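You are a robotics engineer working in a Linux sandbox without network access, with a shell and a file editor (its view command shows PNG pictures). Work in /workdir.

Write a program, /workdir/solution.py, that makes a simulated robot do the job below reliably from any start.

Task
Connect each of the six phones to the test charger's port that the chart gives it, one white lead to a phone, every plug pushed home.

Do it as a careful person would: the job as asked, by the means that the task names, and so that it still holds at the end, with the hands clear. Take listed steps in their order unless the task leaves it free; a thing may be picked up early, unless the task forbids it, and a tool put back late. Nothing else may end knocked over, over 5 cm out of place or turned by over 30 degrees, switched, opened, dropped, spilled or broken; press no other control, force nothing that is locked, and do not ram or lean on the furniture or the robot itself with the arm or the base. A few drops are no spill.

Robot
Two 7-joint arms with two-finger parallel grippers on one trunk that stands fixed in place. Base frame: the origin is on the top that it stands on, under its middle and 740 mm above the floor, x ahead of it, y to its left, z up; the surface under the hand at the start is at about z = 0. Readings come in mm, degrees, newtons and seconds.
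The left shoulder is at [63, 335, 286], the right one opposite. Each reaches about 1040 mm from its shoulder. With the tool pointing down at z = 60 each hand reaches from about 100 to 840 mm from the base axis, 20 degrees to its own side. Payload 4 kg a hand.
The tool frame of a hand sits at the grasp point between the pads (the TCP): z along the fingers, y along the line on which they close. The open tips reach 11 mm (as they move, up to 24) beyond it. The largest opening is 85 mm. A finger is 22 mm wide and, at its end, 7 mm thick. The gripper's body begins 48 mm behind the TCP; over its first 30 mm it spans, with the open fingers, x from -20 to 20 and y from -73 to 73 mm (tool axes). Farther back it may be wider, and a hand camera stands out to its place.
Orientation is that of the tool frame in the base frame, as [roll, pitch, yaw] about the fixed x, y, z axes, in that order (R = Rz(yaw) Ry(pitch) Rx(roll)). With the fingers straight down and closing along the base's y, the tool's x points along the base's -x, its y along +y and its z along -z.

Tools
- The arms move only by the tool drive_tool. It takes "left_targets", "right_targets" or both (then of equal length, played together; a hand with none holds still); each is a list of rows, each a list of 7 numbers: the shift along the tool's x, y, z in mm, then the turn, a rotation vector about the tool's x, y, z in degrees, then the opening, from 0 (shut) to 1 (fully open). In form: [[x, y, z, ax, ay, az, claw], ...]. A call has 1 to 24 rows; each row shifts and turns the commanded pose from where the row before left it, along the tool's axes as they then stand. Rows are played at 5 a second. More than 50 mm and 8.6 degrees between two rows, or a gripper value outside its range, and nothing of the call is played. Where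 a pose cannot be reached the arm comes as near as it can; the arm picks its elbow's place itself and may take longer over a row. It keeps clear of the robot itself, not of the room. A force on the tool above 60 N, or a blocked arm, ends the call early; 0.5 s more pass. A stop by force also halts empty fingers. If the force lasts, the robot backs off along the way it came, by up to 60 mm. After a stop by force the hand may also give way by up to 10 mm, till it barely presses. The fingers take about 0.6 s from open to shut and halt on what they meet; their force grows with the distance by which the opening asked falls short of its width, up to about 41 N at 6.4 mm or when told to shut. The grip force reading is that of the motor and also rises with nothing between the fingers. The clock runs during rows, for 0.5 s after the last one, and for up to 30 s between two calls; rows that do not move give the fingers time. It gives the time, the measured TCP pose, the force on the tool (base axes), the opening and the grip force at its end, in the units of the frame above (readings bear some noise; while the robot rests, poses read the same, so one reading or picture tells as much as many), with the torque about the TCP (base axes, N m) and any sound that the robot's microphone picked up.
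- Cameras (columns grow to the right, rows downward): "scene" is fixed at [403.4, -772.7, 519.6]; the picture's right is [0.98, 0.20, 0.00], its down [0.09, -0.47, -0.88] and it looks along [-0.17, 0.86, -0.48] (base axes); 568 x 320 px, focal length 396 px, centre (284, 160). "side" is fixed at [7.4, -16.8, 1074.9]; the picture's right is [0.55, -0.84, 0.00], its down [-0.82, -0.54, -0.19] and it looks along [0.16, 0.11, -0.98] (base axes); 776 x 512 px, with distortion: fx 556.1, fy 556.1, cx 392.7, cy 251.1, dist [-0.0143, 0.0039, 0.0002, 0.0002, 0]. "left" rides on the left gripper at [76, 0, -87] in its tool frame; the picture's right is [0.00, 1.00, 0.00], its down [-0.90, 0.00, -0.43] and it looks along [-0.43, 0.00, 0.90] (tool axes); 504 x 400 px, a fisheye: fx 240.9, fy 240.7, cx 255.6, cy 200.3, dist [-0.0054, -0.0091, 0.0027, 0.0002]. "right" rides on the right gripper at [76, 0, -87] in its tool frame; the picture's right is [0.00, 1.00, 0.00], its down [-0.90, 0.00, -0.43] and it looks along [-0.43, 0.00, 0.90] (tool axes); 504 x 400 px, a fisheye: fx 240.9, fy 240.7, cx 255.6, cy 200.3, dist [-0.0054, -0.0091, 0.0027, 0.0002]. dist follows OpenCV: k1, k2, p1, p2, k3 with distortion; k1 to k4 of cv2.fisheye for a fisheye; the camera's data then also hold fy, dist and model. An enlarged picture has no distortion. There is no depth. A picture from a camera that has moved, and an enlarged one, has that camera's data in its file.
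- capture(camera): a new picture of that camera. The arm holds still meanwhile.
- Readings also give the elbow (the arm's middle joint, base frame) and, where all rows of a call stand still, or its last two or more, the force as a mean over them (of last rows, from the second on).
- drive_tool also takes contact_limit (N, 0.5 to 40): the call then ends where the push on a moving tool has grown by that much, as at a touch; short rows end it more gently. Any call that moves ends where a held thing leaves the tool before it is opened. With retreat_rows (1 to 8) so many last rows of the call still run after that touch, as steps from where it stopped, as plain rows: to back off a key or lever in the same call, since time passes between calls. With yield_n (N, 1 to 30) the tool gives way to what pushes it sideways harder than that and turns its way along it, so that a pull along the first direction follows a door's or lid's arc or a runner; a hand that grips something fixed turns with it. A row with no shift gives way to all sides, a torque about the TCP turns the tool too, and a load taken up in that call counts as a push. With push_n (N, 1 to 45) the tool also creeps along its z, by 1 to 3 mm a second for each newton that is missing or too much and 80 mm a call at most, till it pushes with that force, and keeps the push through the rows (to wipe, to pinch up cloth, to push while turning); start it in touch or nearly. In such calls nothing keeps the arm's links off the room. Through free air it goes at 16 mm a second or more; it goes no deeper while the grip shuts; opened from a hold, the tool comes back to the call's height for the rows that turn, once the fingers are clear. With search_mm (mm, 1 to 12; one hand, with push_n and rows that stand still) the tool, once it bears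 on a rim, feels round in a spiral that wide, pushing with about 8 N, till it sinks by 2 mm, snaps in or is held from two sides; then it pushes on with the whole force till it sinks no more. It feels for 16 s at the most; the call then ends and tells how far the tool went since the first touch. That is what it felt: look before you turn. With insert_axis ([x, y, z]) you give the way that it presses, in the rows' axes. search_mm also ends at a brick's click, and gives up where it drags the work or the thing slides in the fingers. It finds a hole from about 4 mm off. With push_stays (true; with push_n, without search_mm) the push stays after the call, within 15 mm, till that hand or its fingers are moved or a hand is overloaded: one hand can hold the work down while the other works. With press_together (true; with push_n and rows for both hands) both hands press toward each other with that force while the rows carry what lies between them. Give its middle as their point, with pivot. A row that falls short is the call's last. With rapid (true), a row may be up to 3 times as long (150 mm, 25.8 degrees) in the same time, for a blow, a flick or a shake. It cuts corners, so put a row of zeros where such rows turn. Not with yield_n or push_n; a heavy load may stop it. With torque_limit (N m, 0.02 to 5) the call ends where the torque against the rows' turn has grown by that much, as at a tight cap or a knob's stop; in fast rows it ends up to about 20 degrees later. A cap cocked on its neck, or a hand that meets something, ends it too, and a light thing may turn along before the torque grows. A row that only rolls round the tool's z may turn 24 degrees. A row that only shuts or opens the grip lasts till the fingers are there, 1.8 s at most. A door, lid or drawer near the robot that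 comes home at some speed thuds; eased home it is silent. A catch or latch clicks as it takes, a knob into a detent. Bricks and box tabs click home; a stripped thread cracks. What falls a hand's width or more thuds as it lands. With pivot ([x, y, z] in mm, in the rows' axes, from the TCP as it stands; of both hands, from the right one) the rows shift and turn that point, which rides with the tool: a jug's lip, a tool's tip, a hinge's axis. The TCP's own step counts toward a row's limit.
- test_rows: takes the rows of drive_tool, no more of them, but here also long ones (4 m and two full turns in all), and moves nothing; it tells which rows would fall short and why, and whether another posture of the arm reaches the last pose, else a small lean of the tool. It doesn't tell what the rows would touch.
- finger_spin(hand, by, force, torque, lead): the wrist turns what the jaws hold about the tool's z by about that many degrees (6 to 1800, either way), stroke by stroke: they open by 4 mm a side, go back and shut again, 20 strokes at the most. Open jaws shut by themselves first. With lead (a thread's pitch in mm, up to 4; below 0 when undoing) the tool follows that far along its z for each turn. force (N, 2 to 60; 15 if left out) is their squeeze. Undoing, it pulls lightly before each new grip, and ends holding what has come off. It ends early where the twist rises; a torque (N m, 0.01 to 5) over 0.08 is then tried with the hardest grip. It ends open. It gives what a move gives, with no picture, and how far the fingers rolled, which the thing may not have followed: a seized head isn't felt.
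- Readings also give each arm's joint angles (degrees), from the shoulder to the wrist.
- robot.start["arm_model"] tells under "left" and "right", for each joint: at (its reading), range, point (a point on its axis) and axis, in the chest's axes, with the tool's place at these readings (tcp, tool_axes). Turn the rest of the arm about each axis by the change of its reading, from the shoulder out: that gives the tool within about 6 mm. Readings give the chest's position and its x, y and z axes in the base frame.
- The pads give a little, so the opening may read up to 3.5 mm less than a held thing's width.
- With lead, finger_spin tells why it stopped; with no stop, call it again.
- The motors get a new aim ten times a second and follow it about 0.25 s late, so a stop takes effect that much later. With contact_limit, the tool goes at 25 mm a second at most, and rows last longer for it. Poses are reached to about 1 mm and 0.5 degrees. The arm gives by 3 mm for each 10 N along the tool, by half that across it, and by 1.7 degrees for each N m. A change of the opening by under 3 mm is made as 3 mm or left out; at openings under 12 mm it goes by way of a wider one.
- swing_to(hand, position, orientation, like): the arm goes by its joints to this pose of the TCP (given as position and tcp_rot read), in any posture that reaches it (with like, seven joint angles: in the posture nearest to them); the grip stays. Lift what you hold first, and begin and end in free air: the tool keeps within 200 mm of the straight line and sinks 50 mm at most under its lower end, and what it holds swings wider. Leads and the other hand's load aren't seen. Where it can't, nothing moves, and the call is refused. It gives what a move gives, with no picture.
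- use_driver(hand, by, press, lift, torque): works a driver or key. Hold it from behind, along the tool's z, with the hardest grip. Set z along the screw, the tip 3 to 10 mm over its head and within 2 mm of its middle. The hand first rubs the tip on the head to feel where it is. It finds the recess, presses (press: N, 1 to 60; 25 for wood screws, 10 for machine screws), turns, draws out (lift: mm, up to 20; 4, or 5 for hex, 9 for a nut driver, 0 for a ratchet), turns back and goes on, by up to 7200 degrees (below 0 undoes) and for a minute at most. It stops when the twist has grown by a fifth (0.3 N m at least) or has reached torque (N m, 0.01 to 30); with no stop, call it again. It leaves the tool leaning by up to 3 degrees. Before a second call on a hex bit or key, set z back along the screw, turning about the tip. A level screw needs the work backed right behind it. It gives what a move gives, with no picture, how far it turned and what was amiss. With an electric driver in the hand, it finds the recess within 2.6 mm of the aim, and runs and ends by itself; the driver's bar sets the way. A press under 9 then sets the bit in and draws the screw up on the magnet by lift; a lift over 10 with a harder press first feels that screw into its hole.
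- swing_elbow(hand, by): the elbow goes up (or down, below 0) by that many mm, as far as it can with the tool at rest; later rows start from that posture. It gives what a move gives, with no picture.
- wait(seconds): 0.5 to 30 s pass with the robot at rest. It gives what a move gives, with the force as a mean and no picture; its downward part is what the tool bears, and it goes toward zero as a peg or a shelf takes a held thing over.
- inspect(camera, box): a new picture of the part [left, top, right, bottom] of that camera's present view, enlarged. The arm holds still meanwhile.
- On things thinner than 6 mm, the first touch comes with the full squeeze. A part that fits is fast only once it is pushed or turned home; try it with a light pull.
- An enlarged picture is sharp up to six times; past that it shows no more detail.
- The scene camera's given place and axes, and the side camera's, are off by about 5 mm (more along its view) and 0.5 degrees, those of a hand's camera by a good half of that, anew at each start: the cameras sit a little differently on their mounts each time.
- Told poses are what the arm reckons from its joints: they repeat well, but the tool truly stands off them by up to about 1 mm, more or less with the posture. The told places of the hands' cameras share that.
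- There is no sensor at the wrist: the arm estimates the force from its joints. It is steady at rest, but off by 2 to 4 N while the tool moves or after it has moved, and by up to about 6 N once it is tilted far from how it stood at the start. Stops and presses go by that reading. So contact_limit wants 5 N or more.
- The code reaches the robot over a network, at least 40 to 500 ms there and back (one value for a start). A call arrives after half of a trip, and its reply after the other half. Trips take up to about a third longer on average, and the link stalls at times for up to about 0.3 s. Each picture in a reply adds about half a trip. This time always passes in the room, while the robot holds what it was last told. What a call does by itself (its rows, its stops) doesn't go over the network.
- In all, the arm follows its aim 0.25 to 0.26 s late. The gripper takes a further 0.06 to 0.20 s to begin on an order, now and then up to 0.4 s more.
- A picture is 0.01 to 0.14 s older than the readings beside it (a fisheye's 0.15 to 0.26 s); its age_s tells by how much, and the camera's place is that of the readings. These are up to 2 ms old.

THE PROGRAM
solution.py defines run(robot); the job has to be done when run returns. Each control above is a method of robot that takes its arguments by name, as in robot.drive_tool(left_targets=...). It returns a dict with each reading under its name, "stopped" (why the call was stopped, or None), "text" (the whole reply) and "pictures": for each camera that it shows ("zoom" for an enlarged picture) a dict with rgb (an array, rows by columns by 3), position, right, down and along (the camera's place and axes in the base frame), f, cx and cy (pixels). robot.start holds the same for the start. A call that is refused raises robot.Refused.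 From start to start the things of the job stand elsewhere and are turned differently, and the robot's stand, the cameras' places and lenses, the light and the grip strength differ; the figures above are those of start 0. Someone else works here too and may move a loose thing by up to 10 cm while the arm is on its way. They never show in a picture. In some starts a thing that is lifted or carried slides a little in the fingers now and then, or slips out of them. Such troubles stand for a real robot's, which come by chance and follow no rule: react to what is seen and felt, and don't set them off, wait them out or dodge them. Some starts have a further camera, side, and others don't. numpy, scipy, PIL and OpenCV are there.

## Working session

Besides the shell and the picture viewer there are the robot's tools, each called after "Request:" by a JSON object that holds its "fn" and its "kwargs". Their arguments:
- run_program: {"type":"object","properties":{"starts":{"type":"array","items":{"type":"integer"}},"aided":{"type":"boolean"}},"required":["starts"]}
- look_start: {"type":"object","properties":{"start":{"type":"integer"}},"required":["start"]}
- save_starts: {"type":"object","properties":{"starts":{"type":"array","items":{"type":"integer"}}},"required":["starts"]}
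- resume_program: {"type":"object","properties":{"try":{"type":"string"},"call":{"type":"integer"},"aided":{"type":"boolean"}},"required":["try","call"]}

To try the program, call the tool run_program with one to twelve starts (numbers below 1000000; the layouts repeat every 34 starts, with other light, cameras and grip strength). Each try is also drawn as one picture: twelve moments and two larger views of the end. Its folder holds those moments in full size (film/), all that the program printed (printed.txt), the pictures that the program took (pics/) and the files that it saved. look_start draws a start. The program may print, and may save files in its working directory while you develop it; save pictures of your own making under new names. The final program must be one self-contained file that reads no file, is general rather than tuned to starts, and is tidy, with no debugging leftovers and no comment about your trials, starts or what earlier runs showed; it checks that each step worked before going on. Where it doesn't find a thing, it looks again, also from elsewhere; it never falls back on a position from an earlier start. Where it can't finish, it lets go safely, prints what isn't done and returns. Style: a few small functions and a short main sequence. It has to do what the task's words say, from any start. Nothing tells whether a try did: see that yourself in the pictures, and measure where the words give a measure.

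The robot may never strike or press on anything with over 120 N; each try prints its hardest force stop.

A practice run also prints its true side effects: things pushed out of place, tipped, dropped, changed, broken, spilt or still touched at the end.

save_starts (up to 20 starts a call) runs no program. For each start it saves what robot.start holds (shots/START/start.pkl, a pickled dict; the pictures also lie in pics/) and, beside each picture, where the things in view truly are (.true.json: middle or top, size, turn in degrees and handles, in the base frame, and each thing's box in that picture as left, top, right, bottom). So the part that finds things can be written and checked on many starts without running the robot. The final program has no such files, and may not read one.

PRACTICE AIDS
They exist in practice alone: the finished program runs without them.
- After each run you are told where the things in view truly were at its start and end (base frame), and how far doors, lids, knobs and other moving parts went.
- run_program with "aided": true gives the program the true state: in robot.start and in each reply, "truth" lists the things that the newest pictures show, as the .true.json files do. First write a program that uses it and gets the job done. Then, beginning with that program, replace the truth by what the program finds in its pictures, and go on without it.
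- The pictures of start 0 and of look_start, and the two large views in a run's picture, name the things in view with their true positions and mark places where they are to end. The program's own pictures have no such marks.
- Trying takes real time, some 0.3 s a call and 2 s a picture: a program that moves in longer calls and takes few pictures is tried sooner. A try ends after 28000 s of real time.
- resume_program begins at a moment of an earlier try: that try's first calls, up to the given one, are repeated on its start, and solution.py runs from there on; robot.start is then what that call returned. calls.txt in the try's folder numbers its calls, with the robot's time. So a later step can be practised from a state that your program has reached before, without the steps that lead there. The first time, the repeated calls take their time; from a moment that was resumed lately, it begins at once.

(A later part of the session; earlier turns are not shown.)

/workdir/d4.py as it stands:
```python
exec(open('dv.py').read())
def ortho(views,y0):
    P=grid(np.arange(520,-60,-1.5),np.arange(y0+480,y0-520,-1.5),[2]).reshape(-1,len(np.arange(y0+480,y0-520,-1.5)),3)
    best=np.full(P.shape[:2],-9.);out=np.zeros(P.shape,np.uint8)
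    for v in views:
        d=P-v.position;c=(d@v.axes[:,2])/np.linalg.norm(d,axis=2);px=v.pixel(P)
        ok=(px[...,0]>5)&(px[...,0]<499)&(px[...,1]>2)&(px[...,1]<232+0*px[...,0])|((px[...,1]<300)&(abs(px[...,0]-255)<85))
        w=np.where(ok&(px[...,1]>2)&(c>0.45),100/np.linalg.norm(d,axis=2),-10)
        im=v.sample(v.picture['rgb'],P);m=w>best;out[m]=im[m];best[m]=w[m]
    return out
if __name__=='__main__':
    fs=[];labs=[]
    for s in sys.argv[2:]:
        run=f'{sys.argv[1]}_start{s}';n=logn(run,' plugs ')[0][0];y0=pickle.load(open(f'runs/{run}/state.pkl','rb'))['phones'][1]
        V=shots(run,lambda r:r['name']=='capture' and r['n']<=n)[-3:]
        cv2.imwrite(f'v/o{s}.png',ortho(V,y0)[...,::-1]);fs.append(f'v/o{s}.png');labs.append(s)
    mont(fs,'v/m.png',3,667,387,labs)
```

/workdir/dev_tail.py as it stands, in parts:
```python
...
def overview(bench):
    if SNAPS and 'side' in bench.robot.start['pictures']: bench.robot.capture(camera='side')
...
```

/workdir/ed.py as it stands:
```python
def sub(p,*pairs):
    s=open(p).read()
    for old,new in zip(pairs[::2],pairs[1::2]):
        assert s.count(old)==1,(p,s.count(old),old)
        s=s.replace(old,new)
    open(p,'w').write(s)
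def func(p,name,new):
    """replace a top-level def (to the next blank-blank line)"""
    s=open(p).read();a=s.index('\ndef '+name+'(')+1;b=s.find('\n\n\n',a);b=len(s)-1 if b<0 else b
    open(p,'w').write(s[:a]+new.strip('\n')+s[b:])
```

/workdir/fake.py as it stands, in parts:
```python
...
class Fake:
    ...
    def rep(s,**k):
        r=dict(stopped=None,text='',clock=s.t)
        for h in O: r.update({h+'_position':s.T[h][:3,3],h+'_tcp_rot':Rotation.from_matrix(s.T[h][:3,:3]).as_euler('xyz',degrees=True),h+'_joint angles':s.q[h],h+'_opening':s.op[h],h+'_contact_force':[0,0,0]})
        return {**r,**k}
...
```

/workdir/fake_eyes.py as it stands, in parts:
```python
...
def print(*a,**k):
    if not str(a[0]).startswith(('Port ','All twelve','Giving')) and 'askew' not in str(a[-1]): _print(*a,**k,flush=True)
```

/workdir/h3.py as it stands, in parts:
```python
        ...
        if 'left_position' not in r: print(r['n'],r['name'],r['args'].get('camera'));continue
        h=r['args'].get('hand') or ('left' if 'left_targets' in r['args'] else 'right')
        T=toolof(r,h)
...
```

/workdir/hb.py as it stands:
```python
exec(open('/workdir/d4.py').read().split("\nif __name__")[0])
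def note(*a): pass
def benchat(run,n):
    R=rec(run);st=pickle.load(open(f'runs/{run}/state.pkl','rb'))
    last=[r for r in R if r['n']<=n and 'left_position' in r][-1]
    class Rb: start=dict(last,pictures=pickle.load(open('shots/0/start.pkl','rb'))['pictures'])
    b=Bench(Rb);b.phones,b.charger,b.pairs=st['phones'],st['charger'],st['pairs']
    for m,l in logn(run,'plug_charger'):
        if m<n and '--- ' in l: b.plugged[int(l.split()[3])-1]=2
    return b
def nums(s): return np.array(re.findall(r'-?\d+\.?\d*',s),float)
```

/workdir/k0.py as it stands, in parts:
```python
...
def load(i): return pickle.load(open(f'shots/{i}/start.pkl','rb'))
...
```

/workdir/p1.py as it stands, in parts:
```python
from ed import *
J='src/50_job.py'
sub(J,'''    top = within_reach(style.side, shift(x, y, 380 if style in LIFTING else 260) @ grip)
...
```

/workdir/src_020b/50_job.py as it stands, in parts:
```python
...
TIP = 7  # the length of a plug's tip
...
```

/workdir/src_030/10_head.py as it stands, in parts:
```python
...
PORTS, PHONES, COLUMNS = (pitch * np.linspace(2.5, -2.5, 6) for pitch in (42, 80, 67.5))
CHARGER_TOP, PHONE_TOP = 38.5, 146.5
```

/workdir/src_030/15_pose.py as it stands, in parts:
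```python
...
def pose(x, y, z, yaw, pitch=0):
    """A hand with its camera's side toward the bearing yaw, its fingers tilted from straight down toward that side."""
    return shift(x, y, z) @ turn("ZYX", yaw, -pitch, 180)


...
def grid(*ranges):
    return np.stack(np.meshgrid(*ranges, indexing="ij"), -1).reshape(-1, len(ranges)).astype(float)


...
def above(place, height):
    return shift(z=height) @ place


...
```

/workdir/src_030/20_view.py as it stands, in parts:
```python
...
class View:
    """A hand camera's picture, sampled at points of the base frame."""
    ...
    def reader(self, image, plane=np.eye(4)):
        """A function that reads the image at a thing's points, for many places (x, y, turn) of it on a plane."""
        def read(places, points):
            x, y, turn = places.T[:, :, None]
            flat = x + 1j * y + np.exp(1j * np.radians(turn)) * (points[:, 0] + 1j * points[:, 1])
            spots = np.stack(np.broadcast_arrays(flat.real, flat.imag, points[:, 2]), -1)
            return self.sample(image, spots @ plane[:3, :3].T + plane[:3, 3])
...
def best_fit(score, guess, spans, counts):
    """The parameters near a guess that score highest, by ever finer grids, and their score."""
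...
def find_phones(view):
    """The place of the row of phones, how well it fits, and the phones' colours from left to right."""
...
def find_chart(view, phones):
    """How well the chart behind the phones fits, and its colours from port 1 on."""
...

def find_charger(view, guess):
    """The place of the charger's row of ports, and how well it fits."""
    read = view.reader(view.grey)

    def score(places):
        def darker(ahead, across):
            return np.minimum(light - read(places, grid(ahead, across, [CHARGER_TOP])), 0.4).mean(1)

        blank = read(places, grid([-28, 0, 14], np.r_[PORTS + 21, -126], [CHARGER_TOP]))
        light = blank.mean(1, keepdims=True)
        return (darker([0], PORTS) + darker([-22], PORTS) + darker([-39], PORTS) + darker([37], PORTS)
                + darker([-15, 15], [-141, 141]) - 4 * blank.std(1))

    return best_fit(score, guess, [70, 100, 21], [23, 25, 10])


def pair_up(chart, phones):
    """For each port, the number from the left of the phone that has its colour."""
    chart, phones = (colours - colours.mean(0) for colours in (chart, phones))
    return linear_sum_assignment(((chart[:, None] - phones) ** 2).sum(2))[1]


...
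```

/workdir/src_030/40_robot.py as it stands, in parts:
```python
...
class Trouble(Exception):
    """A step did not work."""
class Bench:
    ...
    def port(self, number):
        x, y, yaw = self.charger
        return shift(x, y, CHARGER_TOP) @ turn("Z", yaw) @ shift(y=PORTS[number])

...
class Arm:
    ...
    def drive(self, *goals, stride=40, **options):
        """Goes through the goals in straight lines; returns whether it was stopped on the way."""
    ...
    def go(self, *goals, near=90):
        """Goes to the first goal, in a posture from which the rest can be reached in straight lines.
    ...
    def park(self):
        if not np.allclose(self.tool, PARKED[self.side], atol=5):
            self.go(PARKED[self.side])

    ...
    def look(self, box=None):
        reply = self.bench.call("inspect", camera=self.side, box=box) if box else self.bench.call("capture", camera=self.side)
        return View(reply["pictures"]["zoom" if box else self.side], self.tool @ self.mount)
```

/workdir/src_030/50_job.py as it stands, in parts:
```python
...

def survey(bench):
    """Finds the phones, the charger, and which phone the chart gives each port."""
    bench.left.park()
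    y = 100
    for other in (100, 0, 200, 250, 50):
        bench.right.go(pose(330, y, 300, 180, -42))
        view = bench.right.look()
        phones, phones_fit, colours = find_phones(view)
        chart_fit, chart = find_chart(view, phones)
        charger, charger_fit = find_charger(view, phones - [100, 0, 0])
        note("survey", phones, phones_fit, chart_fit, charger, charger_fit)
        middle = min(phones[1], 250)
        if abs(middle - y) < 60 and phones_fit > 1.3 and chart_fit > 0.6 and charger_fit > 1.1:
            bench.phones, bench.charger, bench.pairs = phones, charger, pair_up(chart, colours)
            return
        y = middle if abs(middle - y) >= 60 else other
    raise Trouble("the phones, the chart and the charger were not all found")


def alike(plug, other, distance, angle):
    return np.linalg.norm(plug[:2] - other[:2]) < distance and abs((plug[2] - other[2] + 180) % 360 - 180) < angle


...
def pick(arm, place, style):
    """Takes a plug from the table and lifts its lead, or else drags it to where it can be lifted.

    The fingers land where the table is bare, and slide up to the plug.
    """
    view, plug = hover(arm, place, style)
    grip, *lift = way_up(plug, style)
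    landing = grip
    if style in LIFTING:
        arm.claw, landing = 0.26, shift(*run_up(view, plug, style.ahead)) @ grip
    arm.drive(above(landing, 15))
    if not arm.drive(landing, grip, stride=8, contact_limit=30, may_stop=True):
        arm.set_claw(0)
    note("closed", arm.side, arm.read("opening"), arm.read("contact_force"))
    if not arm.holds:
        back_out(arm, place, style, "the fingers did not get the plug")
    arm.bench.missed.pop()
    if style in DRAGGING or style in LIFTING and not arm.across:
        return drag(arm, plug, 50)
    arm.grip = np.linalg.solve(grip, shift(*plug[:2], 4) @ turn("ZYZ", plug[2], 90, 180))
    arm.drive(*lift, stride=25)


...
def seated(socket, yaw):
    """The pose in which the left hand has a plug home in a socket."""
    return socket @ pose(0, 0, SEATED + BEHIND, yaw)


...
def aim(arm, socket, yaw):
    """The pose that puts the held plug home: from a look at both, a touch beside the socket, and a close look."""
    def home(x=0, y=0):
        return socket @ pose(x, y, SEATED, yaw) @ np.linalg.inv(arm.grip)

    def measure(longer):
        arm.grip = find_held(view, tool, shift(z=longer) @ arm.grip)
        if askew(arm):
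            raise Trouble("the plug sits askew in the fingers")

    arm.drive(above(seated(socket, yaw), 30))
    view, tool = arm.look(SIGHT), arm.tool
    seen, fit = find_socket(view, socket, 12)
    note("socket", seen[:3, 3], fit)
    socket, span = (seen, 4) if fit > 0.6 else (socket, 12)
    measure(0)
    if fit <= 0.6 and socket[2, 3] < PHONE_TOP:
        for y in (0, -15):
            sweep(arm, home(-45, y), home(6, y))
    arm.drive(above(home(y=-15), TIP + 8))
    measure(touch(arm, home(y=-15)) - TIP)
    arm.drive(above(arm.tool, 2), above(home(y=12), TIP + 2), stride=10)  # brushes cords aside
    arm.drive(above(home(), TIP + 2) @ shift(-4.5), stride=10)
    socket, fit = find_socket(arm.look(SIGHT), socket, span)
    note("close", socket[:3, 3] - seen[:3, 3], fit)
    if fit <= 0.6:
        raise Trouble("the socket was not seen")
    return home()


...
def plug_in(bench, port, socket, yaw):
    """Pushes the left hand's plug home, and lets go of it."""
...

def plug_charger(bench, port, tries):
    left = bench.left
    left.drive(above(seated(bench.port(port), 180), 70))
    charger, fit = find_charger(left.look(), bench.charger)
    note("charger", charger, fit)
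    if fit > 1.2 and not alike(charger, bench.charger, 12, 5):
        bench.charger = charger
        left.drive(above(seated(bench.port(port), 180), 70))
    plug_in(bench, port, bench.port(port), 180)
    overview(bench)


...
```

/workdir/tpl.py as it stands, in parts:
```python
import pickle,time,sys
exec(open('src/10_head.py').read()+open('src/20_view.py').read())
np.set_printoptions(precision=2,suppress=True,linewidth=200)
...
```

View /workdir/v/m.png

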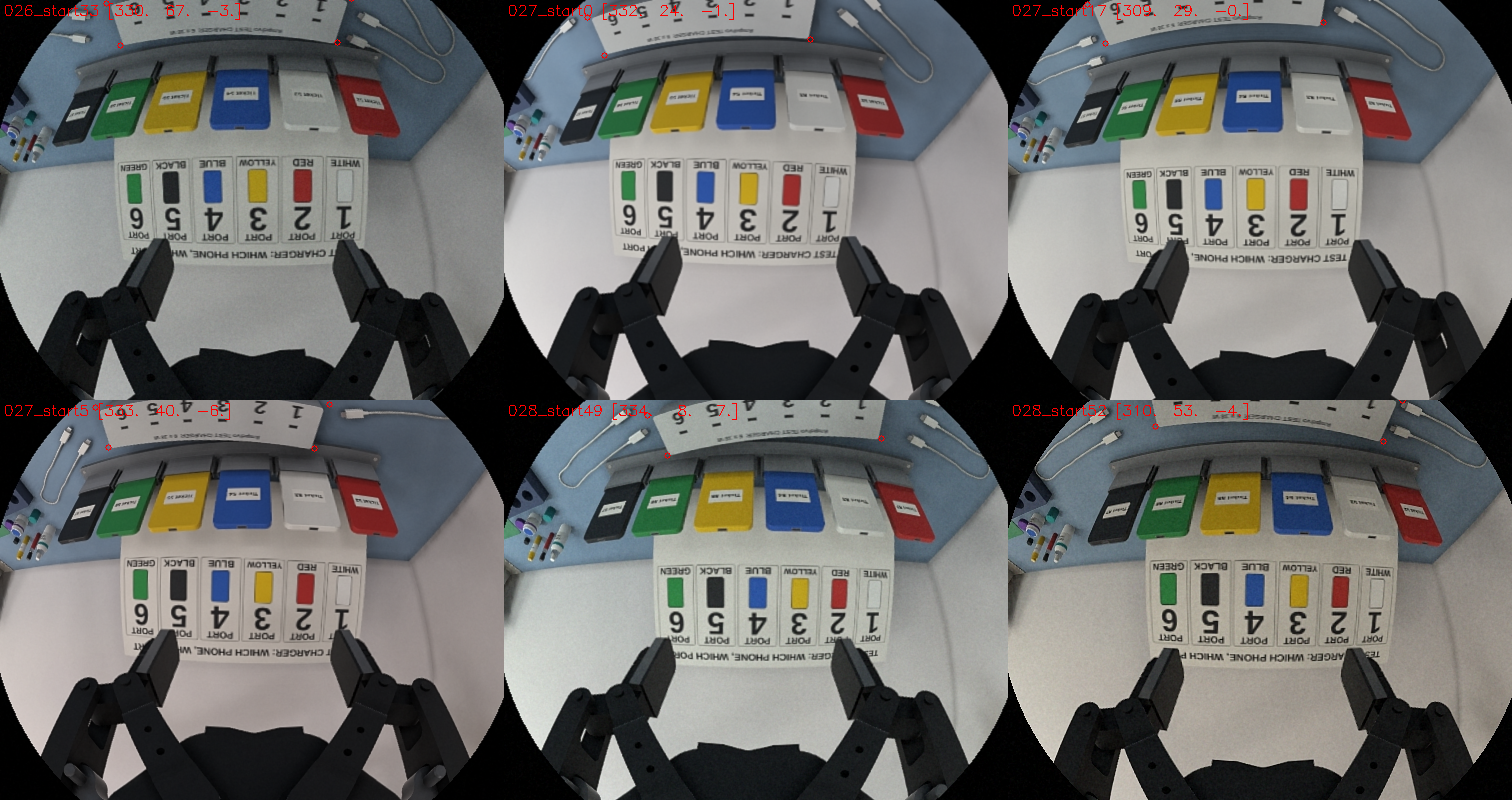

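```bash
cd /workdir; cat ed.py; cat fake_eyes.py | head -60; cat allfake.sh; cat sm.sh
```

```text
def sub(p,*pairs):
    s=open(p).read()
    for old,new in zip(pairs[::2],pairs[1::2]):
        assert s.count(old)==1,(p,s.count(old),old)
        s=s.replace(old,new)
    open(p,'w').write(s)
def func(p,name,new):
    """replace a top-level def (to the next blank-blank line)"""
    s=open(p).read();a=s.index('\ndef '+name+'(')+1;b=s.find('\n\n\n',a);b=len(s)-1 if b<0 else b
    open(p,'w').write(s[:a]+new.strip('\n')+s[b:])
camera_error=lambda v,t:(np.zeros(3),5)
find_phones=lambda v:(F.ph,2,None)
find_chart=lambda v,p:(1,None)
find_charger=lambda v,g,*a:(F.ch,2)
pair_up=lambda a,b:[1,0,3,2,5,4]
find_socket=lambda v,s,span:(s,1)
def find_lying(view,thing,*ranges):
    if not F.plugs: F.plugs=[np.array([235.,40,90]),np.array([277.,40,90])]
    return [p.copy() for p in F.plugs if all(lo<x<hi for x,(lo,hi) in zip(p,ranges))]
fit_lying=lambda v,t,p,*a:(p.copy(),1)
RND=np.random.default_rng(1)
def locate_plug(v,f,s,twist=0,count=0,held=1):
    if not MIX: return np.array([0,0,0,0,0,twist]),1
    if count: return RND.uniform(-1,1,6)*[15,25,12,30,30,90],1
    return RND.uniform(-1,1,6)*[5,0,3,0,10,0]+[0,0,0,0,0,twist+(RND.choice([-32,32]) if s[5] else 0)],1
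find_held=lambda v,t,d:shift(z=d[2,3])@turn('Y',RND.choice([-18,18]) if MIX and RND.random()<.1 else 0)
save_state=lambda *a:0
run_up=lambda v,p,a:np.zeros(3)
_print=print
def print(*a,**k):
    if not str(a[0]).startswith(('Port ','All twelve','Giving')) and 'askew' not in str(a[-1]): _print(*a,**k,flush=True)
cd /workdir; export OMP_NUM_THREADS=1 OPENBLAS_NUM_THREADS=1
timeout 3000 python3 fake.py $(seq 0 16) $@ > v/f1.txt 2>&1 & timeout 3000 python3 fake.py $(seq 17 33) $@ > v/f2.txt 2>&1; wait
awk '!s[$0]++' v/f1.txt v/f2.txt > v/f.txt
for d in runs/$1_start*/; do s=${d#*start}; echo "== ${s%/}: $(grep -E "TROUBLE|pop|FINISHED|GIVING|caught|drag|Error" $d/log.txt | sed -E 's/^ *([0-9]+) +[0-9]+ /\1:/; s/TROUBLE //; s/the plug did not go home/nothome/; s/drag .*/drag/; s/FINISHED/FIN/; s/the plug sits askew in the fingers/askew/' | cut -c1-70 | head -${2:-14} | tr '\n' '|')"; done
```

```bash
cd /workdir; cat > e31.py <<'E'
from ed import *
func('src/20_view.py','find_charger','''
def find_charger(view, guess):
    """The place of the charger's row of ports, by its ends, digits, front edge and slots; None if it does not fit well."""
    digits, gaps = [-27, -21, -15], np.r_[PORTS + 21, -126]

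    def score(places):
        def lighter(image, first, second, enough):
            first, second = (view.reader(image)(places, grid(*points, [CHARGER_TOP])) for points in (first, second))
            return np.clip((first - second) / enough, -1, 1).mean(1)

        ends = [lighter(view.white, *([[-28, -20, -12, -4], [side * y]] for y in (129, 138)), 0.25) for side in (-1, 1)]
        return (2 * np.minimum(*ends) + sum(lighter(view.grey, (digits, PORTS + y), (digits, PORTS), 0.4) for y in (-14, 14))
                + lighter(view.grey, ([-30], gaps), ([-38], gaps), 0.3) + lighter(view.grey, ([-8], PORTS), ([0], PORTS), 0.4) / 2)

    place, fit = best_fit(score, guess, [70, 100, 21], [23, 25, 10])
    note("charger", place, fit)
    return place if fit > 4.3 else None
''')
func('src/50_job.py','survey','''
def survey(bench):
    """Finds the phones, the charger, and which phone the chart gives each port."""
    bench.left.park()
    right, y = bench.right, 100
    for other in (100, 0, 200, 250, 50):
        right.go(pose(330, y, 300, 180, -42))
        view = right.look()
        phones, phones_fit, colours = find_phones(view)
        chart_fit, chart = find_chart(view, phones)
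        note("survey", phones, phones_fit, chart_fit)
        middle = min(phones[1], 250)
        if abs(middle - y) < 60 and phones_fit > 1.3 and chart_fit > 0.6:
            right.go(pose(330, y, 300, 180, -22))
            bench.phones, bench.pairs = phones, pair_up(chart, colours)
            bench.charger = find_charger(right.look(), phones - [100, 0, 0])
            if bench.charger is not None:
                return
        y = middle if abs(middle - y) >= 60 else other
    raise Trouble("the phones, the chart and the charger were not all found")
''')
func('src/50_job.py','plug_charger','''
def plug_charger(bench, port, tries):
    left = bench.left
    left.drive(above(seated(bench.port(port), 180), 70))
    charger = find_charger(left.look(), bench.charger)
    if charger is not None and not alike(charger, bench.charger, 10, 4):
        bench.charger = charger
        left.drive(above(seated(bench.port(port), 180), 70))
    plug_in(bench, port, bench.port(port), 180)
    overview(bench)
''')
sub('src/50_job.py','''    arm.drive(above(arm.tool, 2), above(home(y=12), TIP + 2), stride=10)  # brushes cords aside
''','''    arm.drive(above(arm.tool, 2))
    arm.drive(above(home(y=12), TIP + 2), stride=10, contact_limit=10, may_stop=True)  # brushes cords aside
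''')
sub('fake_eyes.py','find_charger=lambda v,g,*a:(F.ch,2)','find_charger=lambda v,g,*a:F.ch')
E
python3 e31.py; python3 build.py dev; cat > h8.py <<'E'
exec(open('hb.py').read())
D=pickle.load(open('v/ch.pkl','rb'))[int(sys.argv[1])::2]
fit=[0]
def note(*a): fit[0]=a[1:]
out=[]
for d in D:
    if d['k']<0: continue
    v=View(d['pic'],d['cam']);find_charger(v,d['survey']+np.random.uniform(-1,1,3)*[30,40,5]);p,f=fit[0]
    out.append([d['k'],*(p-d['true']),f])
O=np.array(out)
for k in range(6):
    o=O[O[:,0]==k];print(k,len(o),'mean',o[:,1:4].mean(0).round(1),'max',abs(o[:,1:4]).max(0).round(1),'fit min %.2f'%o[:,4].min())
E
export OMP_NUM_THREADS=1; time (python3 h8.py 0 > v/a.txt & python3 h8.py 1; wait; cat v/a.txt)
```

```text
1349 lines
0 23 mean [-0.6 -1.7  0.6] max [2.5 2.7 1.4] fit min 4.82
1 23 mean [-0.8 -1.7  0.8] max [1.9 3.5 1.5] fit min 5.03
2 23 mean [-0.8 -2.9  0.9] max [2.7 3.9 1.6] fit min 5.27
3 22 mean [-1.  -2.5  0.7] max [1.9 3.6 1.3] fit min 5.11
4 23 mean [-0.5 -3.5  0.5] max [2.3 5.  1.3] fit min 4.53
5 22 mean [-0.8 -3.5  0.6] max [1.8 4.9 1.1] fit min 4.83
0 23 mean [-0.6 -1.5  0.5] max [1.9 2.8 1.5] fit min 4.91
1 23 mean [-0.6 -2.   0.8] max [1.7 3.  1.4] fit min 5.30
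2 23 mean [-0.9 -2.9  0.9] max [1.8 3.5 1.2] fit min 5.22
3 23 mean [-1.  -2.7  0.9] max [2.5 3.6 1.6] fit min 5.16
4 22 mean [-0.8 -3.8  0.6] max [2.6 5.4 1.2] fit min 4.92
5 22 mean [-0.7 -3.1  0.7] max [2.4 5.3 1.9] fit min 4.75
real	1m32.498s
user	2m22.278s
sys	0m29.727s
```

```bash
cd /workdir; cat > h9.py <<'E'
exec(open('hb.py').read())
import glob
F=[]
for f in sorted(glob.glob('runs/0[23][078]_start*/log.txt')):
    run=f.split('/')[1]
    if run[:3]=='020': continue
    R=[r for r in rec(run) if 'left_position' in r]
    for a,b in zip(R,R[1:]):
        if b['args'].get('contact_limit')==30:
            s='left' if 'left_targets' in b['args'] else 'right'
            F.append((np.linalg.norm(np.subtract(b[s+'_contact_force'],a[s+'_contact_force'])),bool(b['stopped']),run,b['n']))
F.sort();print(len(F),np.percentile([f[0] for f in F if not f[1]],[5,50,90,95,99,100]).round(1));print([(round(f[0]),f[2:]) for f in F if f[1]])
E
python3 h9.py; timeout 500 python3 fake.py 0 17 -t | tail
```

```text
167 [0.6 1.4 3.2 3.8 5.5 6.6]
[(1, ('030_start81', 550))]
  0 take_lead/pick r rows room 1 (box10 ball21 at2) arm 294  [ 99. -54.  24.] [ 50.  40. -45. 137.  68.  30. 100.]
  0 take_lead/pick r rows room 1 (box10 ball21 at0) arm 295  [ 99. -54.  24.] [ 50.  40. -45. 137.  68.  30. 100.]
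0 [418.  46.   0.] [332.  24.  -0.] 12 T 973 cpu 49 r r r r r r
   17 drag (array([85., 90., 90.]), Style(penalty=0, side='right', ahead=14, flip=0, tilt=0, skew=0)) 8
17 [420.  49.   0.] [314.  33.  -0.] 10 T 1020 cpu 67 r r r r r rD r
```

```bash
cd /workdir; sed -i 's/contact_limit=30, may_stop=True/contact_limit=15, may_stop=True/' src/50_job.py; python3 build.py dev; cp -r src src_031
```

```text
1349 lines
```

Request:
{"fn": "run_program", "kwargs": {"starts": [102,103,106,109,110,111,112,114,116,117,119,120]}}

```text
start 102: the program ran to its end; ended at 1539 s after 694 calls; force stops 0; side effects: none; picture: runs/031_start102/film.png
truly, at the start (base frame, mm): white charging lead middle [184.0, 283.0, 2.0]; charging lead plug middle [154.0, 182.0, 4.0], turned -16.0 degrees; charging lead plug middle [194.0, 171.0, 4.0], turned -16.0 degrees; white charging lead middle [239.0, 362.0, 2.0]; charging lead plug middle [210.0, 256.0, 4.0], turned -4.0 degrees; charging lead plug middle [252.0, 252.0, 4.0], turned -4.0 degrees; white charging lead middle [379.0, 321.0, 2.0]; charging lead plug middle [306.0, 240.0, 4.0], turned -34.0 degrees; charging lead plug middle [341.0, 216.0, 4.0], turned -34.0 degrees; white charging lead middle [82.0, -174.0, 2.0]; charging lead plug middle [97.0, -65.0, 4.0], turned -19.0 degrees; charging lead plug middle [136.0, -79.0, 4.0], turned -19.0 degrees; white charging lead middle [217.0, -187.0, 2.0]; charging lead plug middle [185.0, -81.0, 4.0], turned 6.0 degrees; charging lead plug middle [227.0, -77.0, 4.0], turned 6.0 degrees; white charging lead middle [316.0, -290.0, 2.0]
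truly, at the end (base frame, mm): white charging lead middle [352.0, 196.0, 79.0]; charging lead plug middle [334.0, 73.0, 52.0], turned -92.0 degrees; charging lead plug middle [416.0, 245.0, 160.0], turned 90.0 degrees; white charging lead middle [369.0, 195.0, 115.0]; charging lead plug middle [336.0, 113.0, 52.0], turned -90.0 degrees; charging lead plug middle [417.0, 165.0, 160.0], turned 87.0 degrees; white charging lead middle [378.0, -37.0, 113.0]; charging lead plug middle [417.0, 5.0, 159.0], turned 93.0 degrees; charging lead plug middle [333.0, 29.0, 51.0], turned -93.0 degrees; white charging lead middle [387.0, -73.0, 111.0]; charging lead plug middle [417.0, -154.0, 159.0], turned -93.0 degrees; charging lead plug middle [331.0, -55.0, 51.0], turned 89.0 degrees; white charging lead middle [348.0, -41.0, 112.0]; charging lead plug middle [417.0, -75.0, 159.0], turned -92.0 degrees; charging lead plug middle [329.0, -97.0, 51.0], turned 88.0 degrees; white charging lead middle [373.0, 16.0, 178.0]

start 103: the program ran to its end; ended at 1323 s after 577 calls; force stops 0; side effects: none; picture: runs/031_start103/film.png
truly, at the start (base frame, mm): white charging lead middle [167.0, 331.0, 2.0]; charging lead plug middle [169.0, 221.0, 4.0], turned 12.0 degrees; charging lead plug middle [210.0, 229.0, 4.0], turned 12.0 degrees; white charging lead middle [255.0, 413.0, 2.0]; charging lead plug middle [278.0, 306.0, 4.0], turned 23.0 degrees; charging lead plug middle [317.0, 322.0, 4.0], turned 23.0 degrees; white charging lead middle [420.0, 435.0, 2.0]; charging lead plug middle [384.0, 332.0, 4.0], turned -8.0 degrees; charging lead plug middle [426.0, 326.0, 4.0], turned -8.0 degrees; white charging lead middle [193.0, -71.0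, 4.0]; charging lead plug middle [155.0, 35.0, 4.0], turned 1.0 degrees; charging lead plug middle [197.0, 36.0, 4.0], turned 1.0 degrees; white charging lead middle [223.0, -151.0, 2.0]; charging lead plug middle [157.0, -62.0, 4.0], turned 26.0 degrees; charging lead plug middle [195.0, -44.0, 4.0], turned 26.0 degrees; white charging lead middle [385.0, -246.0, 2.0]
truly, at the end (base frame, mm): white charging lead middle [405.0, 154.0, 120.0]; charging lead plug middle [370.0, 86.0, 51.0], turned -100.0 degrees; charging lead plug middle [467.0, 135.0, 159.0], turned 87.0 degrees; white charging lead middle [407.0, 271.0, 109.0]; charging lead plug middle [385.0, 170.0, 51.0], turned -98.0 degrees; charging lead plug middle [467.0, 295.0, 159.0], turned 89.0 degrees; white charging lead middle [430.0, 189.0, 103.0]; charging lead plug middle [467.0, 215.0, 159.0], turned 93.0 degrees; charging lead plug middle [392.0, 212.0, 51.0], turned -101.0 degrees; white charging lead middle [434.0, -14.0, 115.0]; charging lead plug middle [467.0, -105.0, 159.0], turned -92.0 degrees; charging lead plug middle [363.0, 45.0, 51.0], turned 81.0 degrees; white charging lead middle [426.0, 45.0, 124.0]; charging lead plug middle [467.0, -25.0, 159.0], turned -93.0 degrees; charging lead plug middle [356.0, 4.0, 51.0], turned 81.0 degrees; white charging lead middle [437.0, 129.0, 111.0]

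start 106: the program ran to its end; ended at 1264 s after 579 calls; force stops 0; side effects: none; picture: runs/031_start106/film.png
truly, at the start (base frame, mm): white charging lead middle [145.0, 407.0, 2.0]; charging lead plug middle [162.0, 298.0, 4.0], turned 20.0 degrees; charging lead plug middle [201.0, 312.0, 4.0], turned 20.0 degrees; white charging lead middle [263.0, 359.0, 2.0]; charging lead plug middle [245.0, 250.0, 4.0], turned 2.0 degrees; charging lead plug middle [287.0, 252.0, 4.0], turned 2.0 degrees; white charging lead middle [417.0, 382.0, 2.0]; charging lead plug middle [383.0, 279.0, 4.0], turned -11.0 degrees; charging lead plug middle [424.0, 271.0, 4.0], turned -11.0 degrees; white charging lead middle [164.0, -148.0, 2.0]; charging lead plug middle [178.0, -39.0, 4.0], turned -18.0 degrees; charging lead plug middle [218.0, -52.0, 4.0], turned -18.0 degrees; white charging lead middle [257.0, -146.0, 2.0]; charging lead plug middle [263.0, -35.0, 4.0], turned -14.0 degrees; charging lead plug middle [304.0, -46.0, 4.0], turned -14.0 degrees; white charging lead middle [427.0, -209.0, 2.0]
truly, at the end (base frame, mm): white charging lead middle [392.0, 259.0, 110.0]; charging lead plug middle [373.0, 159.0, 51.0], turned -91.0 degrees; charging lead plug middle [467.0, 295.0, 159.0], turned 89.0 degrees; white charging lead middle [442.0, 52.0, 148.0]; charging lead plug middle [467.0, 135.0, 159.0], turned 93.0 degrees; charging lead plug middle [372.0, 74.0, 51.0], turned -91.0 degrees; white charging lead middle [430.0, 148.0, 128.0]; charging lead plug middle [467.0, 215.0, 159.0], turned 93.0 degrees; charging lead plug middle [373.0, 200.0, 51.0], turned -93.0 degrees; white charging lead middle [435.0, -24.0,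 111.0]; charging lead plug middle [467.0, -105.0, 159.0], turned -91.0 degrees; charging lead plug middle [372.0, 32.0, 51.0], turned 90.0 degrees; white charging lead middle [420.0, 45.0, 139.0]; charging lead plug middle [467.0, -25.0, 160.0], turned -93.0 degrees; charging lead plug middle [371.0, -10.0, 51.0], turned 90.0 degrees; white charging lead middle [425.0, 135.0, 141.0]

start 109: the program ran to its end; ended at 1767 s after 752 calls; force stops 0; side effects: none; picture: runs/031_start109/film.png
truly, at the start (base frame, mm): white charging lead middle [184.0, 178.0, 2.0]; charging lead plug middle [116.0, 91.0, 4.0], turned -27.0 degrees; charging lead plug middle [154.0, 72.0, 4.0], turned -27.0 degrees; white charging lead middle [285.0, 164.0, 4.0]; charging lead plug middle [226.0, 69.0, 4.0], turned 11.0 degrees; charging lead plug middle [267.0, 77.0, 4.0], turned 11.0 degrees; white charging lead middle [337.0, 237.0, 2.0]; charging lead plug middle [253.0, 165.0, 4.0], turned -38.0 degrees; charging lead plug middle [286.0, 139.0, 4.0], turned -39.0 degrees; white charging lead middle [224.0, -227.0, 2.0]; charging lead plug middle [191.0, -122.0, 4.0], turned 7.0 degrees; charging lead plug middle [233.0, -117.0, 4.0], turned 7.0 degrees; white charging lead middle [319.0, -232.0, 2.0]; charging lead plug middle [283.0, -128.0, 4.0], turned 8.0 degrees; charging lead plug middle [324.0, -122.0, 4.0], turned 8.0 degrees; white charging lead middle [405.0, -316.0, 2.0]
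truly, at the end (base frame, mm): white charging lead middle [396.0, 160.0, 115.0]; charging lead plug middle [387.0, 48.0, 51.0], turned -85.0 degrees; charging lead plug middle [467.0, 195.0, 159.0], turned 90.0 degrees; white charging lead middle [424.0, -10.0, 155.0]; charging lead plug middle [467.0, 35.0, 159.0], turned 93.0 degrees; charging lead plug middle [391.0, -35.0, 51.0], turned -85.0 degrees; white charging lead middle [422.0, 163.0, 123.0]; charging lead plug middle [385.0, 91.0, 52.0], turned -84.0 degrees; charging lead plug middle [467.0, 115.0, 159.0], turned 87.0 degrees; white charging lead middle [444.0, -130.0, 106.0]; charging lead plug middle [467.0, -205.0, 159.0], turned -92.0 degrees; charging lead plug middle [393.0, -78.0, 51.0], turned 93.0 degrees; white charging lead middle [417.0, -72.0, 108.0]; charging lead plug middle [467.0, -125.0, 159.0], turned -93.0 degrees; charging lead plug middle [395.0, -120.0, 51.0], turned -87.0 degrees; white charging lead middle [427.0, 41.0, 158.0]

start 110: the program ran to its end; ended at 1255 s after 563 calls; force stops 0; side effects: none; picture: runs/031_start110/film.png
truly, at the start (base frame, mm): white charging lead middle [162.0, 283.0, 2.0]; charging lead plug middle [131.0, 177.0, 4.0], turned -5.0 degrees; charging lead plug middle [173.0, 174.0, 4.0], turned -5.0 degrees; white charging lead middle [219.0, 175.0, 2.0]; charging lead plug middle [210.0, 65.0, 4.0], turned 7.0 degrees; charging lead plug middle [252.0, 70.0, 4.0], turned 7.0 degrees; white charging lead middle [368.0, 322.0, 2.0]; charging lead plug middle [372.0, 212.0, 4.0], turned 13.0 degrees; charging lead plug middle [413.0, 222.0, 4.0], turned 13.0 degrees; white charging lead middle [172.0,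 -221.0, 2.0]; charging lead plug middle [192.0, -112.0, 4.0], turned -22.0 degrees; charging lead plug middle [231.0, -128.0, 4.0], turned -22.0 degrees; white charging lead middle [251.0, -297.0, 2.0]; charging lead plug middle [259.0, -187.0, 4.0], turned -15.0 degrees; charging lead plug middle [300.0, -198.0, 4.0], turned -15.0 degrees; white charging lead middle [375.0, -328.0, 2.0]
truly, at the end (base frame, mm): white charging lead middle [415.0, 96.0, 176.0]; charging lead plug middle [467.0, 195.0, 159.0], turned 93.0 degrees; charging lead plug middle [365.0, 68.0, 51.0], turned -94.0 degrees; white charging lead middle [436.0, -38.0, 151.0]; charging lead plug middle [469.0, 35.0, 159.0], turned 93.0 degrees; charging lead plug middle [360.0, -16.0, 51.0], turned -92.0 degrees; white charging lead middle [427.0, 59.0, 121.0]; charging lead plug middle [467.0, 115.0, 159.0], turned 93.0 degrees; charging lead plug middle [367.0, 112.0, 52.0], turned -94.0 degrees; white charging lead middle [431.0, -115.0, 117.0]; charging lead plug middle [467.0, -205.0, 159.0], turned -91.0 degrees; charging lead plug middle [358.0, -58.0, 51.0], turned 87.0 degrees; white charging lead middle [423.0, -64.0, 115.0]; charging lead plug middle [466.0, -125.0, 159.0], turned -90.0 degrees; charging lead plug middle [355.0, -100.0, 51.0], turned 88.0 degrees; white charging lead middle [426.0, 39.0, 125.0]

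start 111: the program ran to its end; ended at 1912 s after 787 calls; force stops 0; side effects: none; picture: runs/031_start111/film.png
truly, at the start (base frame, mm): white charging lead middle [272.0, 159.0, 2.0]; charging lead plug middle [213.0, 81.0, 4.0], turned -25.0 degrees; charging lead plug middle [251.0, 63.0, 4.0], turned -25.0 degrees; white charging lead middle [257.0, 337.0, 2.0]; charging lead plug middle [267.0, 228.0, 4.0], turned 16.0 degrees; charging lead plug middle [307.0, 239.0, 4.0], turned 16.0 degrees; white charging lead middle [363.0, 278.0, 2.0]; charging lead plug middle [354.0, 168.0, 4.0], turned 7.0 degrees; charging lead plug middle [396.0, 173.0, 4.0], turned 7.0 degrees; white charging lead middle [132.0, -237.0, 4.0]; charging lead plug middle [80.0, -136.0, 4.0], turned 16.0 degrees; charging lead plug middle [124.0, -130.0, 4.0], turned 18.0 degrees; white charging lead middle [150.0, -183.0, 3.0]; charging lead plug middle [169.0, -75.0, 4.0], turned -23.0 degrees; charging lead plug middle [209.0, -89.0, 4.0], turned -17.0 degrees; white charging lead middle [398.0, -332.0, 2.0]
truly, at the end (base frame, mm): white charging lead middle [435.0, -43.0, 106.0]; charging lead plug middle [467.0, 35.0, 159.0], turned 92.0 degrees; charging lead plug middle [372.0, -29.0, 51.0], turned -79.0 degrees; white charging lead middle [432.0, 131.0, 100.0]; charging lead plug middle [467.0, 195.0, 159.0], turned -89.0 degrees; charging lead plug middle [353.0, 53.0, 51.0], turned -75.0 degrees; white charging lead middle [423.0, 56.0, 117.0]; charging lead plug middle [467.0, 115.0, 159.0], turned 93.0 degrees; charging lead plug middle [344.0, 94.0, 51.0], turned -77.0 degrees; white charging lead middle [431.0, -57.0, 122.0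]; charging lead plug middle [467.0, -125.0, 159.0], turned -91.0 degrees; charging lead plug middle [390.0, -112.0, 51.0], turned 103.0 degrees; white charging lead middle [407.0, -170.0, 108.0]; charging lead plug middle [381.0, -70.0, 51.0], turned 103.0 degrees; charging lead plug middle [466.0, -205.0, 159.0], turned -89.0 degrees; white charging lead middle [423.0, 39.0, 131.0]

start 112: the program ran to its end; ended at 1602 s after 619 calls; force stops 0; side effects: none; picture: runs/031_start112/film.png
truly, at the start (base frame, mm): white charging lead middle [204.0, 332.0, 2.0]; charging lead plug middle [185.0, 224.0, 4.0], turned 1.0 degrees; charging lead plug middle [227.0, 224.0, 4.0], turned 1.0 degrees; white charging lead middle [322.0, 395.0, 2.0]; charging lead plug middle [272.0, 296.0, 4.0], turned -15.0 degrees; charging lead plug middle [313.0, 285.0, 4.0], turned -15.0 degrees; white charging lead middle [408.0, 401.0, 2.0]; charging lead plug middle [376.0, 296.0, 4.0], turned -6.0 degrees; charging lead plug middle [418.0, 292.0, 4.0], turned -6.0 degrees; white charging lead middle [95.0, -113.0, 2.0]; charging lead plug middle [92.0, -2.0, 4.0], turned -9.0 degrees; charging lead plug middle [133.0, -9.0, 4.0], turned -9.0 degrees; white charging lead middle [282.0, -85.0, 2.0]; charging lead plug middle [219.0, 3.0, 4.0], turned 29.0 degrees; charging lead plug middle [256.0, 24.0, 4.0], turned 29.0 degrees; white charging lead middle [354.0, -246.0, 3.0]
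truly, at the end (base frame, mm): white charging lead middle [435.0, 134.0, 138.0]; charging lead plug middle [384.0, 96.0, 51.0], turned -92.0 degrees; charging lead plug middle [470.0, 55.0, 159.0], turned 87.0 degrees; white charging lead middle [402.0, 252.0, 111.0]; charging lead plug middle [386.0, 138.0, 51.0], turned -90.0 degrees; charging lead plug middle [467.0, 295.0, 159.0], turned 90.0 degrees; white charging lead middle [452.0, 146.0, 132.0]; charging lead plug middle [467.0, 215.0, 159.0], turned 93.0 degrees; charging lead plug middle [388.0, 180.0, 51.0], turned -93.0 degrees; white charging lead middle [393.0, -85.0, 120.0]; charging lead plug middle [380.0, 12.0, 51.0], turned 87.0 degrees; charging lead plug middle [467.0, -105.0, 159.0], turned -88.0 degrees; white charging lead middle [427.0, -85.0, 130.0]; charging lead plug middle [377.0, -30.0, 51.0], turned 87.0 degrees; charging lead plug middle [467.0, -25.0, 159.0], turned -87.0 degrees; white charging lead middle [429.0, 61.0, 144.0]

start 114: the program ran to its end; ended at 1505 s after 602 calls; force stops 0; side effects: none; picture: runs/031_start114/film.png
truly, at the start (base frame, mm): white charging lead middle [295.0, 197.0, 2.0]; charging lead plug middle [230.0, 109.0, 4.0], turned -25.0 degrees; charging lead plug middle [267.0, 90.0, 4.0], turned -25.0 degrees; white charging lead middle [297.0, 330.0, 3.0]; charging lead plug middle [265.0, 223.0, 4.0], turned -4.0 degrees; charging lead plug middle [310.0, 221.0, 4.0], turned -7.0 degrees; white charging lead middle [434.0, 319.0, 2.0]; charging lead plug middle [385.0, 220.0, 4.0], turned -15.0 degrees; charging lead plug middle [426.0, 210.0, 4.0], turned -15.0 degrees; white charging lead middle [263.0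, -186.0, 3.0]; charging lead plug middle [220.0, -85.0, 4.0], turned 12.0 degrees; charging lead plug middle [261.0, -76.0, 4.0], turned 12.0 degrees; white charging lead middle [253.0, -329.0, 2.0]; charging lead plug middle [285.0, -223.0, 4.0], turned -28.0 degrees; charging lead plug middle [322.0, -243.0, 4.0], turned -28.0 degrees; white charging lead middle [354.0, -339.0, 2.0]
truly, at the end (base frame, mm): white charging lead middle [434.0, -36.0, 126.0]; charging lead plug middle [469.0, 35.0, 159.0], turned 93.0 degrees; charging lead plug middle [373.0, -10.0, 51.0], turned -78.0 degrees; white charging lead middle [423.0, 95.0, 166.0]; charging lead plug middle [467.0, 195.0, 159.0], turned 93.0 degrees; charging lead plug middle [354.0, 71.0, 52.0], turned -79.0 degrees; white charging lead middle [423.0, 67.0, 114.0]; charging lead plug middle [467.0, 115.0, 159.0], turned 93.0 degrees; charging lead plug middle [345.0, 113.0, 51.0], turned -79.0 degrees; white charging lead middle [437.0, -122.0, 99.0]; charging lead plug middle [467.0, -205.0, 159.0], turned -93.0 degrees; charging lead plug middle [382.0, -51.0, 51.0], turned 104.0 degrees; white charging lead middle [438.0, -157.0, 112.0]; charging lead plug middle [392.0, -92.0, 51.0], turned 103.0 degrees; charging lead plug middle [469.0, -125.0, 159.0], turned -87.0 degrees; white charging lead middle [424.0, 43.0, 130.0]

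start 116: the program ran to its end; ended at 1491 s after 627 calls; force stops 0; side effects: none; picture: runs/031_start116/film.png
truly, at the start (base frame, mm): white charging lead middle [207.0, 226.0, 4.0]; charging lead plug middle [135.0, 144.0, 4.0], turned -28.0 degrees; charging lead plug middle [172.0, 124.0, 4.0], turned -28.0 degrees; white charging lead middle [220.0, 322.0, 2.0]; charging lead plug middle [180.0, 219.0, 4.0], turned -10.0 degrees; charging lead plug middle [222.0, 212.0, 4.0], turned -10.0 degrees; white charging lead middle [322.0, 361.0, 2.0]; charging lead plug middle [354.0, 256.0, 4.0], turned 27.0 degrees; charging lead plug middle [391.0, 275.0, 4.0], turned 27.0 degrees; white charging lead middle [231.0, -184.0, 3.0]; charging lead plug middle [175.0, -91.0, 4.0], turned 13.0 degrees; charging lead plug middle [214.0, -74.0, 4.0], turned 19.0 degrees; white charging lead middle [255.0, -195.0, 4.0]; charging lead plug middle [261.0, -85.0, 4.0], turned -13.0 degrees; charging lead plug middle [301.0, -95.0, 4.0], turned -15.0 degrees; white charging lead middle [327.0, -243.0, 2.0]
truly, at the end (base frame, mm): white charging lead middle [396.0, 114.0, 109.0]; charging lead plug middle [378.0, 45.0, 51.0], turned -84.0 degrees; charging lead plug middle [466.0, 85.0, 159.0], turned 88.0 degrees; white charging lead middle [394.0, 232.0, 116.0]; charging lead plug middle [370.0, 129.0, 51.0], turned -82.0 degrees; charging lead plug middle [467.0, 245.0, 159.0], turned 89.0 degrees; white charging lead middle [426.0, 225.0, 125.0]; charging lead plug middle [366.0, 170.0, 51.0], turned -84.0 degrees; charging lead plug middle [467.0, 165.0, 159.0], turned 87.0 degrees; white charging lead middle [403.0, -104.0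, 112.0]; charging lead plug middle [383.0, 3.0, 51.0], turned 96.0 degrees; charging lead plug middle [467.0, -155.0, 159.0], turned -89.0 degrees; white charging lead middle [436.0, 6.0, 141.0]; charging lead plug middle [467.0, -75.0, 159.0], turned -93.0 degrees; charging lead plug middle [387.0, -39.0, 51.0], turned 96.0 degrees; white charging lead middle [427.0, 98.0, 133.0]

start 117: the program ran to its end; ended at 1470 s after 629 calls; force stops 0; side effects: none; picture: runs/031_start117/film.png
truly, at the start (base frame, mm): white charging lead middle [161.0, 222.0, 2.0]; charging lead plug middle [140.0, 114.0, 4.0], turned 0.0 degrees; charging lead plug middle [182.0, 114.0, 4.0], turned 0.0 degrees; white charging lead middle [243.0, 330.0, 2.0]; charging lead plug middle [228.0, 221.0, 4.0], turned 4.0 degrees; charging lead plug middle [270.0, 224.0, 4.0], turned 4.0 degrees; white charging lead middle [343.0, 338.0, 2.0]; charging lead plug middle [306.0, 235.0, 4.0], turned -9.0 degrees; charging lead plug middle [348.0, 229.0, 4.0], turned -9.0 degrees; white charging lead middle [144.0, -270.0, 3.0]; charging lead plug middle [116.0, -160.0, 4.0], turned 8.0 degrees; charging lead plug middle [159.0, -163.0, 4.0], turned 7.0 degrees; white charging lead middle [190.0, -286.0, 3.0]; charging lead plug middle [193.0, -180.0, 4.0], turned -11.0 degrees; charging lead plug middle [235.0, -181.0, 4.0], turned -13.0 degrees; white charging lead middle [376.0, -286.0, 2.0]
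truly, at the end (base frame, mm): white charging lead middle [349.0, 59.0, 109.0]; charging lead plug middle [337.0, -13.0, 51.0], turned -82.0 degrees; charging lead plug middle [417.0, 35.0, 159.0], turned 88.0 degrees; white charging lead middle [343.0, 176.0, 117.0]; charging lead plug middle [327.0, 70.0, 51.0], turned -80.0 degrees; charging lead plug middle [417.0, 195.0, 159.0], turned 88.0 degrees; white charging lead middle [372.0, 174.0, 125.0]; charging lead plug middle [321.0, 112.0, 51.0], turned -83.0 degrees; charging lead plug middle [417.0, 115.0, 159.0], turned 87.0 degrees; white charging lead middle [396.0, -114.0, 108.0]; charging lead plug middle [343.0, -55.0, 51.0], turned -82.0 degrees; charging lead plug middle [417.0, -205.0, 159.0], turned 89.0 degrees; white charging lead middle [387.0, -51.0, 114.0]; charging lead plug middle [417.0, -125.0, 159.0], turned -91.0 degrees; charging lead plug middle [348.0, -97.0, 51.0], turned 97.0 degrees; white charging lead middle [379.0, 47.0, 126.0]

start 119: the program ran to its end; ended at 1426 s after 630 calls; force stops 0; side effects: none; picture: runs/031_start119/film.png
truly, at the start (base frame, mm): white charging lead middle [214.0, 266.0, 2.0]; charging lead plug middle [196.0, 159.0, 4.0], turned 4.0 degrees; charging lead plug middle [237.0, 156.0, 4.0], turned 0.0 degrees; white charging lead middle [206.0, 370.0, 3.0]; charging lead plug middle [224.0, 262.0, 4.0], turned 22.0 degrees; charging lead plug middle [265.0, 276.0, 4.0], turned 21.0 degrees; white charging lead middle [354.0, 312.0, 2.0]; charging lead plug middle [296.0, 219.0, 4.0], turned -21.0 degrees; charging lead plug middle [335.0, 204.0, 4.0], turned -21.0 degrees; white charging lead middle [96.0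, -192.0, 3.0]; charging lead plug middle [139.0, -88.0, 4.0], turned -34.0 degrees; charging lead plug middle [175.0, -118.0, 4.0], turned -30.0 degrees; white charging lead middle [173.0, -113.0, 2.0]; charging lead plug middle [197.0, -8.0, 4.0], turned -26.0 degrees; charging lead plug middle [237.0, -21.0, 4.0], turned -23.0 degrees; white charging lead middle [353.0, -278.0, 2.0]
truly, at the end (base frame, mm): white charging lead middle [372.0, -25.0, 112.0]; charging lead plug middle [417.0, 5.0, 159.0], turned 93.0 degrees; charging lead plug middle [312.0, 48.0, 51.0], turned -92.0 degrees; white charging lead middle [380.0, 137.0, 165.0]; charging lead plug middle [417.0, 245.0, 159.0], turned 93.0 degrees; charging lead plug middle [313.0, 90.0, 51.0], turned -90.0 degrees; white charging lead middle [362.0, 206.0, 118.0]; charging lead plug middle [313.0, 133.0, 51.0], turned -89.0 degrees; charging lead plug middle [417.0, 165.0, 159.0], turned 87.0 degrees; white charging lead middle [372.0, -133.0, 128.0]; charging lead plug middle [311.0, -78.0, 51.0], turned 90.0 degrees; charging lead plug middle [417.0, -75.0, 159.0], turned -87.0 degrees; white charging lead middle [378.0, -58.0, 126.0]; charging lead plug middle [417.0, -155.0, 159.0], turned -92.0 degrees; charging lead plug middle [311.0, -36.0, 51.0], turned 90.0 degrees; white charging lead middle [346.0, 100.0, 120.0]

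start 120: the program ran to its end; ended at 1366 s after 576 calls; force stops 0; side effects: none; picture: runs/031_start120/film.png
truly, at the start (base frame, mm): white charging lead middle [-4.0, 191.0, 2.0]; charging lead plug middle [40.0, 90.0, 4.0], turned 35.0 degrees; charging lead plug middle [75.0, 114.0, 4.0], turned 35.0 degrees; white charging lead middle [214.0, 262.0, 2.0]; charging lead plug middle [198.0, 153.0, 4.0], turned 3.0 degrees; charging lead plug middle [240.0, 155.0, 4.0], turned 3.0 degrees; white charging lead middle [329.0, 341.0, 2.0]; charging lead plug middle [299.0, 235.0, 4.0], turned -5.0 degrees; charging lead plug middle [341.0, 232.0, 4.0], turned -5.0 degrees; white charging lead middle [119.0, -156.0, 2.0]; charging lead plug middle [149.0, -50.0, 4.0], turned -27.0 degrees; charging lead plug middle [186.0, -68.0, 4.0], turned -27.0 degrees; white charging lead middle [240.0, -269.0, 2.0]; charging lead plug middle [223.0, -160.0, 4.0], turned -2.0 degrees; charging lead plug middle [265.0, -162.0, 4.0], turned -2.0 degrees; white charging lead middle [343.0, -285.0, 2.0]
truly, at the end (base frame, mm): white charging lead middle [343.0, 103.0, 104.0]; charging lead plug middle [310.0, 31.0, 51.0], turned -94.0 degrees; charging lead plug middle [416.0, 85.0, 159.0], turned 88.0 degrees; white charging lead middle [381.0, 143.0, 165.0]; charging lead plug middle [417.0, 245.0, 159.0], turned 93.0 degrees; charging lead plug middle [316.0, 116.0, 51.0], turned -93.0 degrees; white charging lead middle [375.0, 221.0, 122.0]; charging lead plug middle [318.0, 159.0, 51.0], turned -92.0 degrees; charging lead plug middle [417.0, 165.0, 159.0], turned 87.0 degrees; white charging lead middle [379.0, -59.0, 123.0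]; charging lead plug middle [417.0, -155.0, 159.0], turned -91.0 degrees; charging lead plug middle [307.0, -10.0, 51.0], turned 87.0 degrees; white charging lead middle [365.0, -118.0, 119.0]; charging lead plug middle [305.0, -52.0, 51.0], turned 87.0 degrees; charging lead plug middle [417.0, -75.0, 159.0], turned -87.0 degrees; white charging lead middle [375.0, 90.0, 122.0]
```

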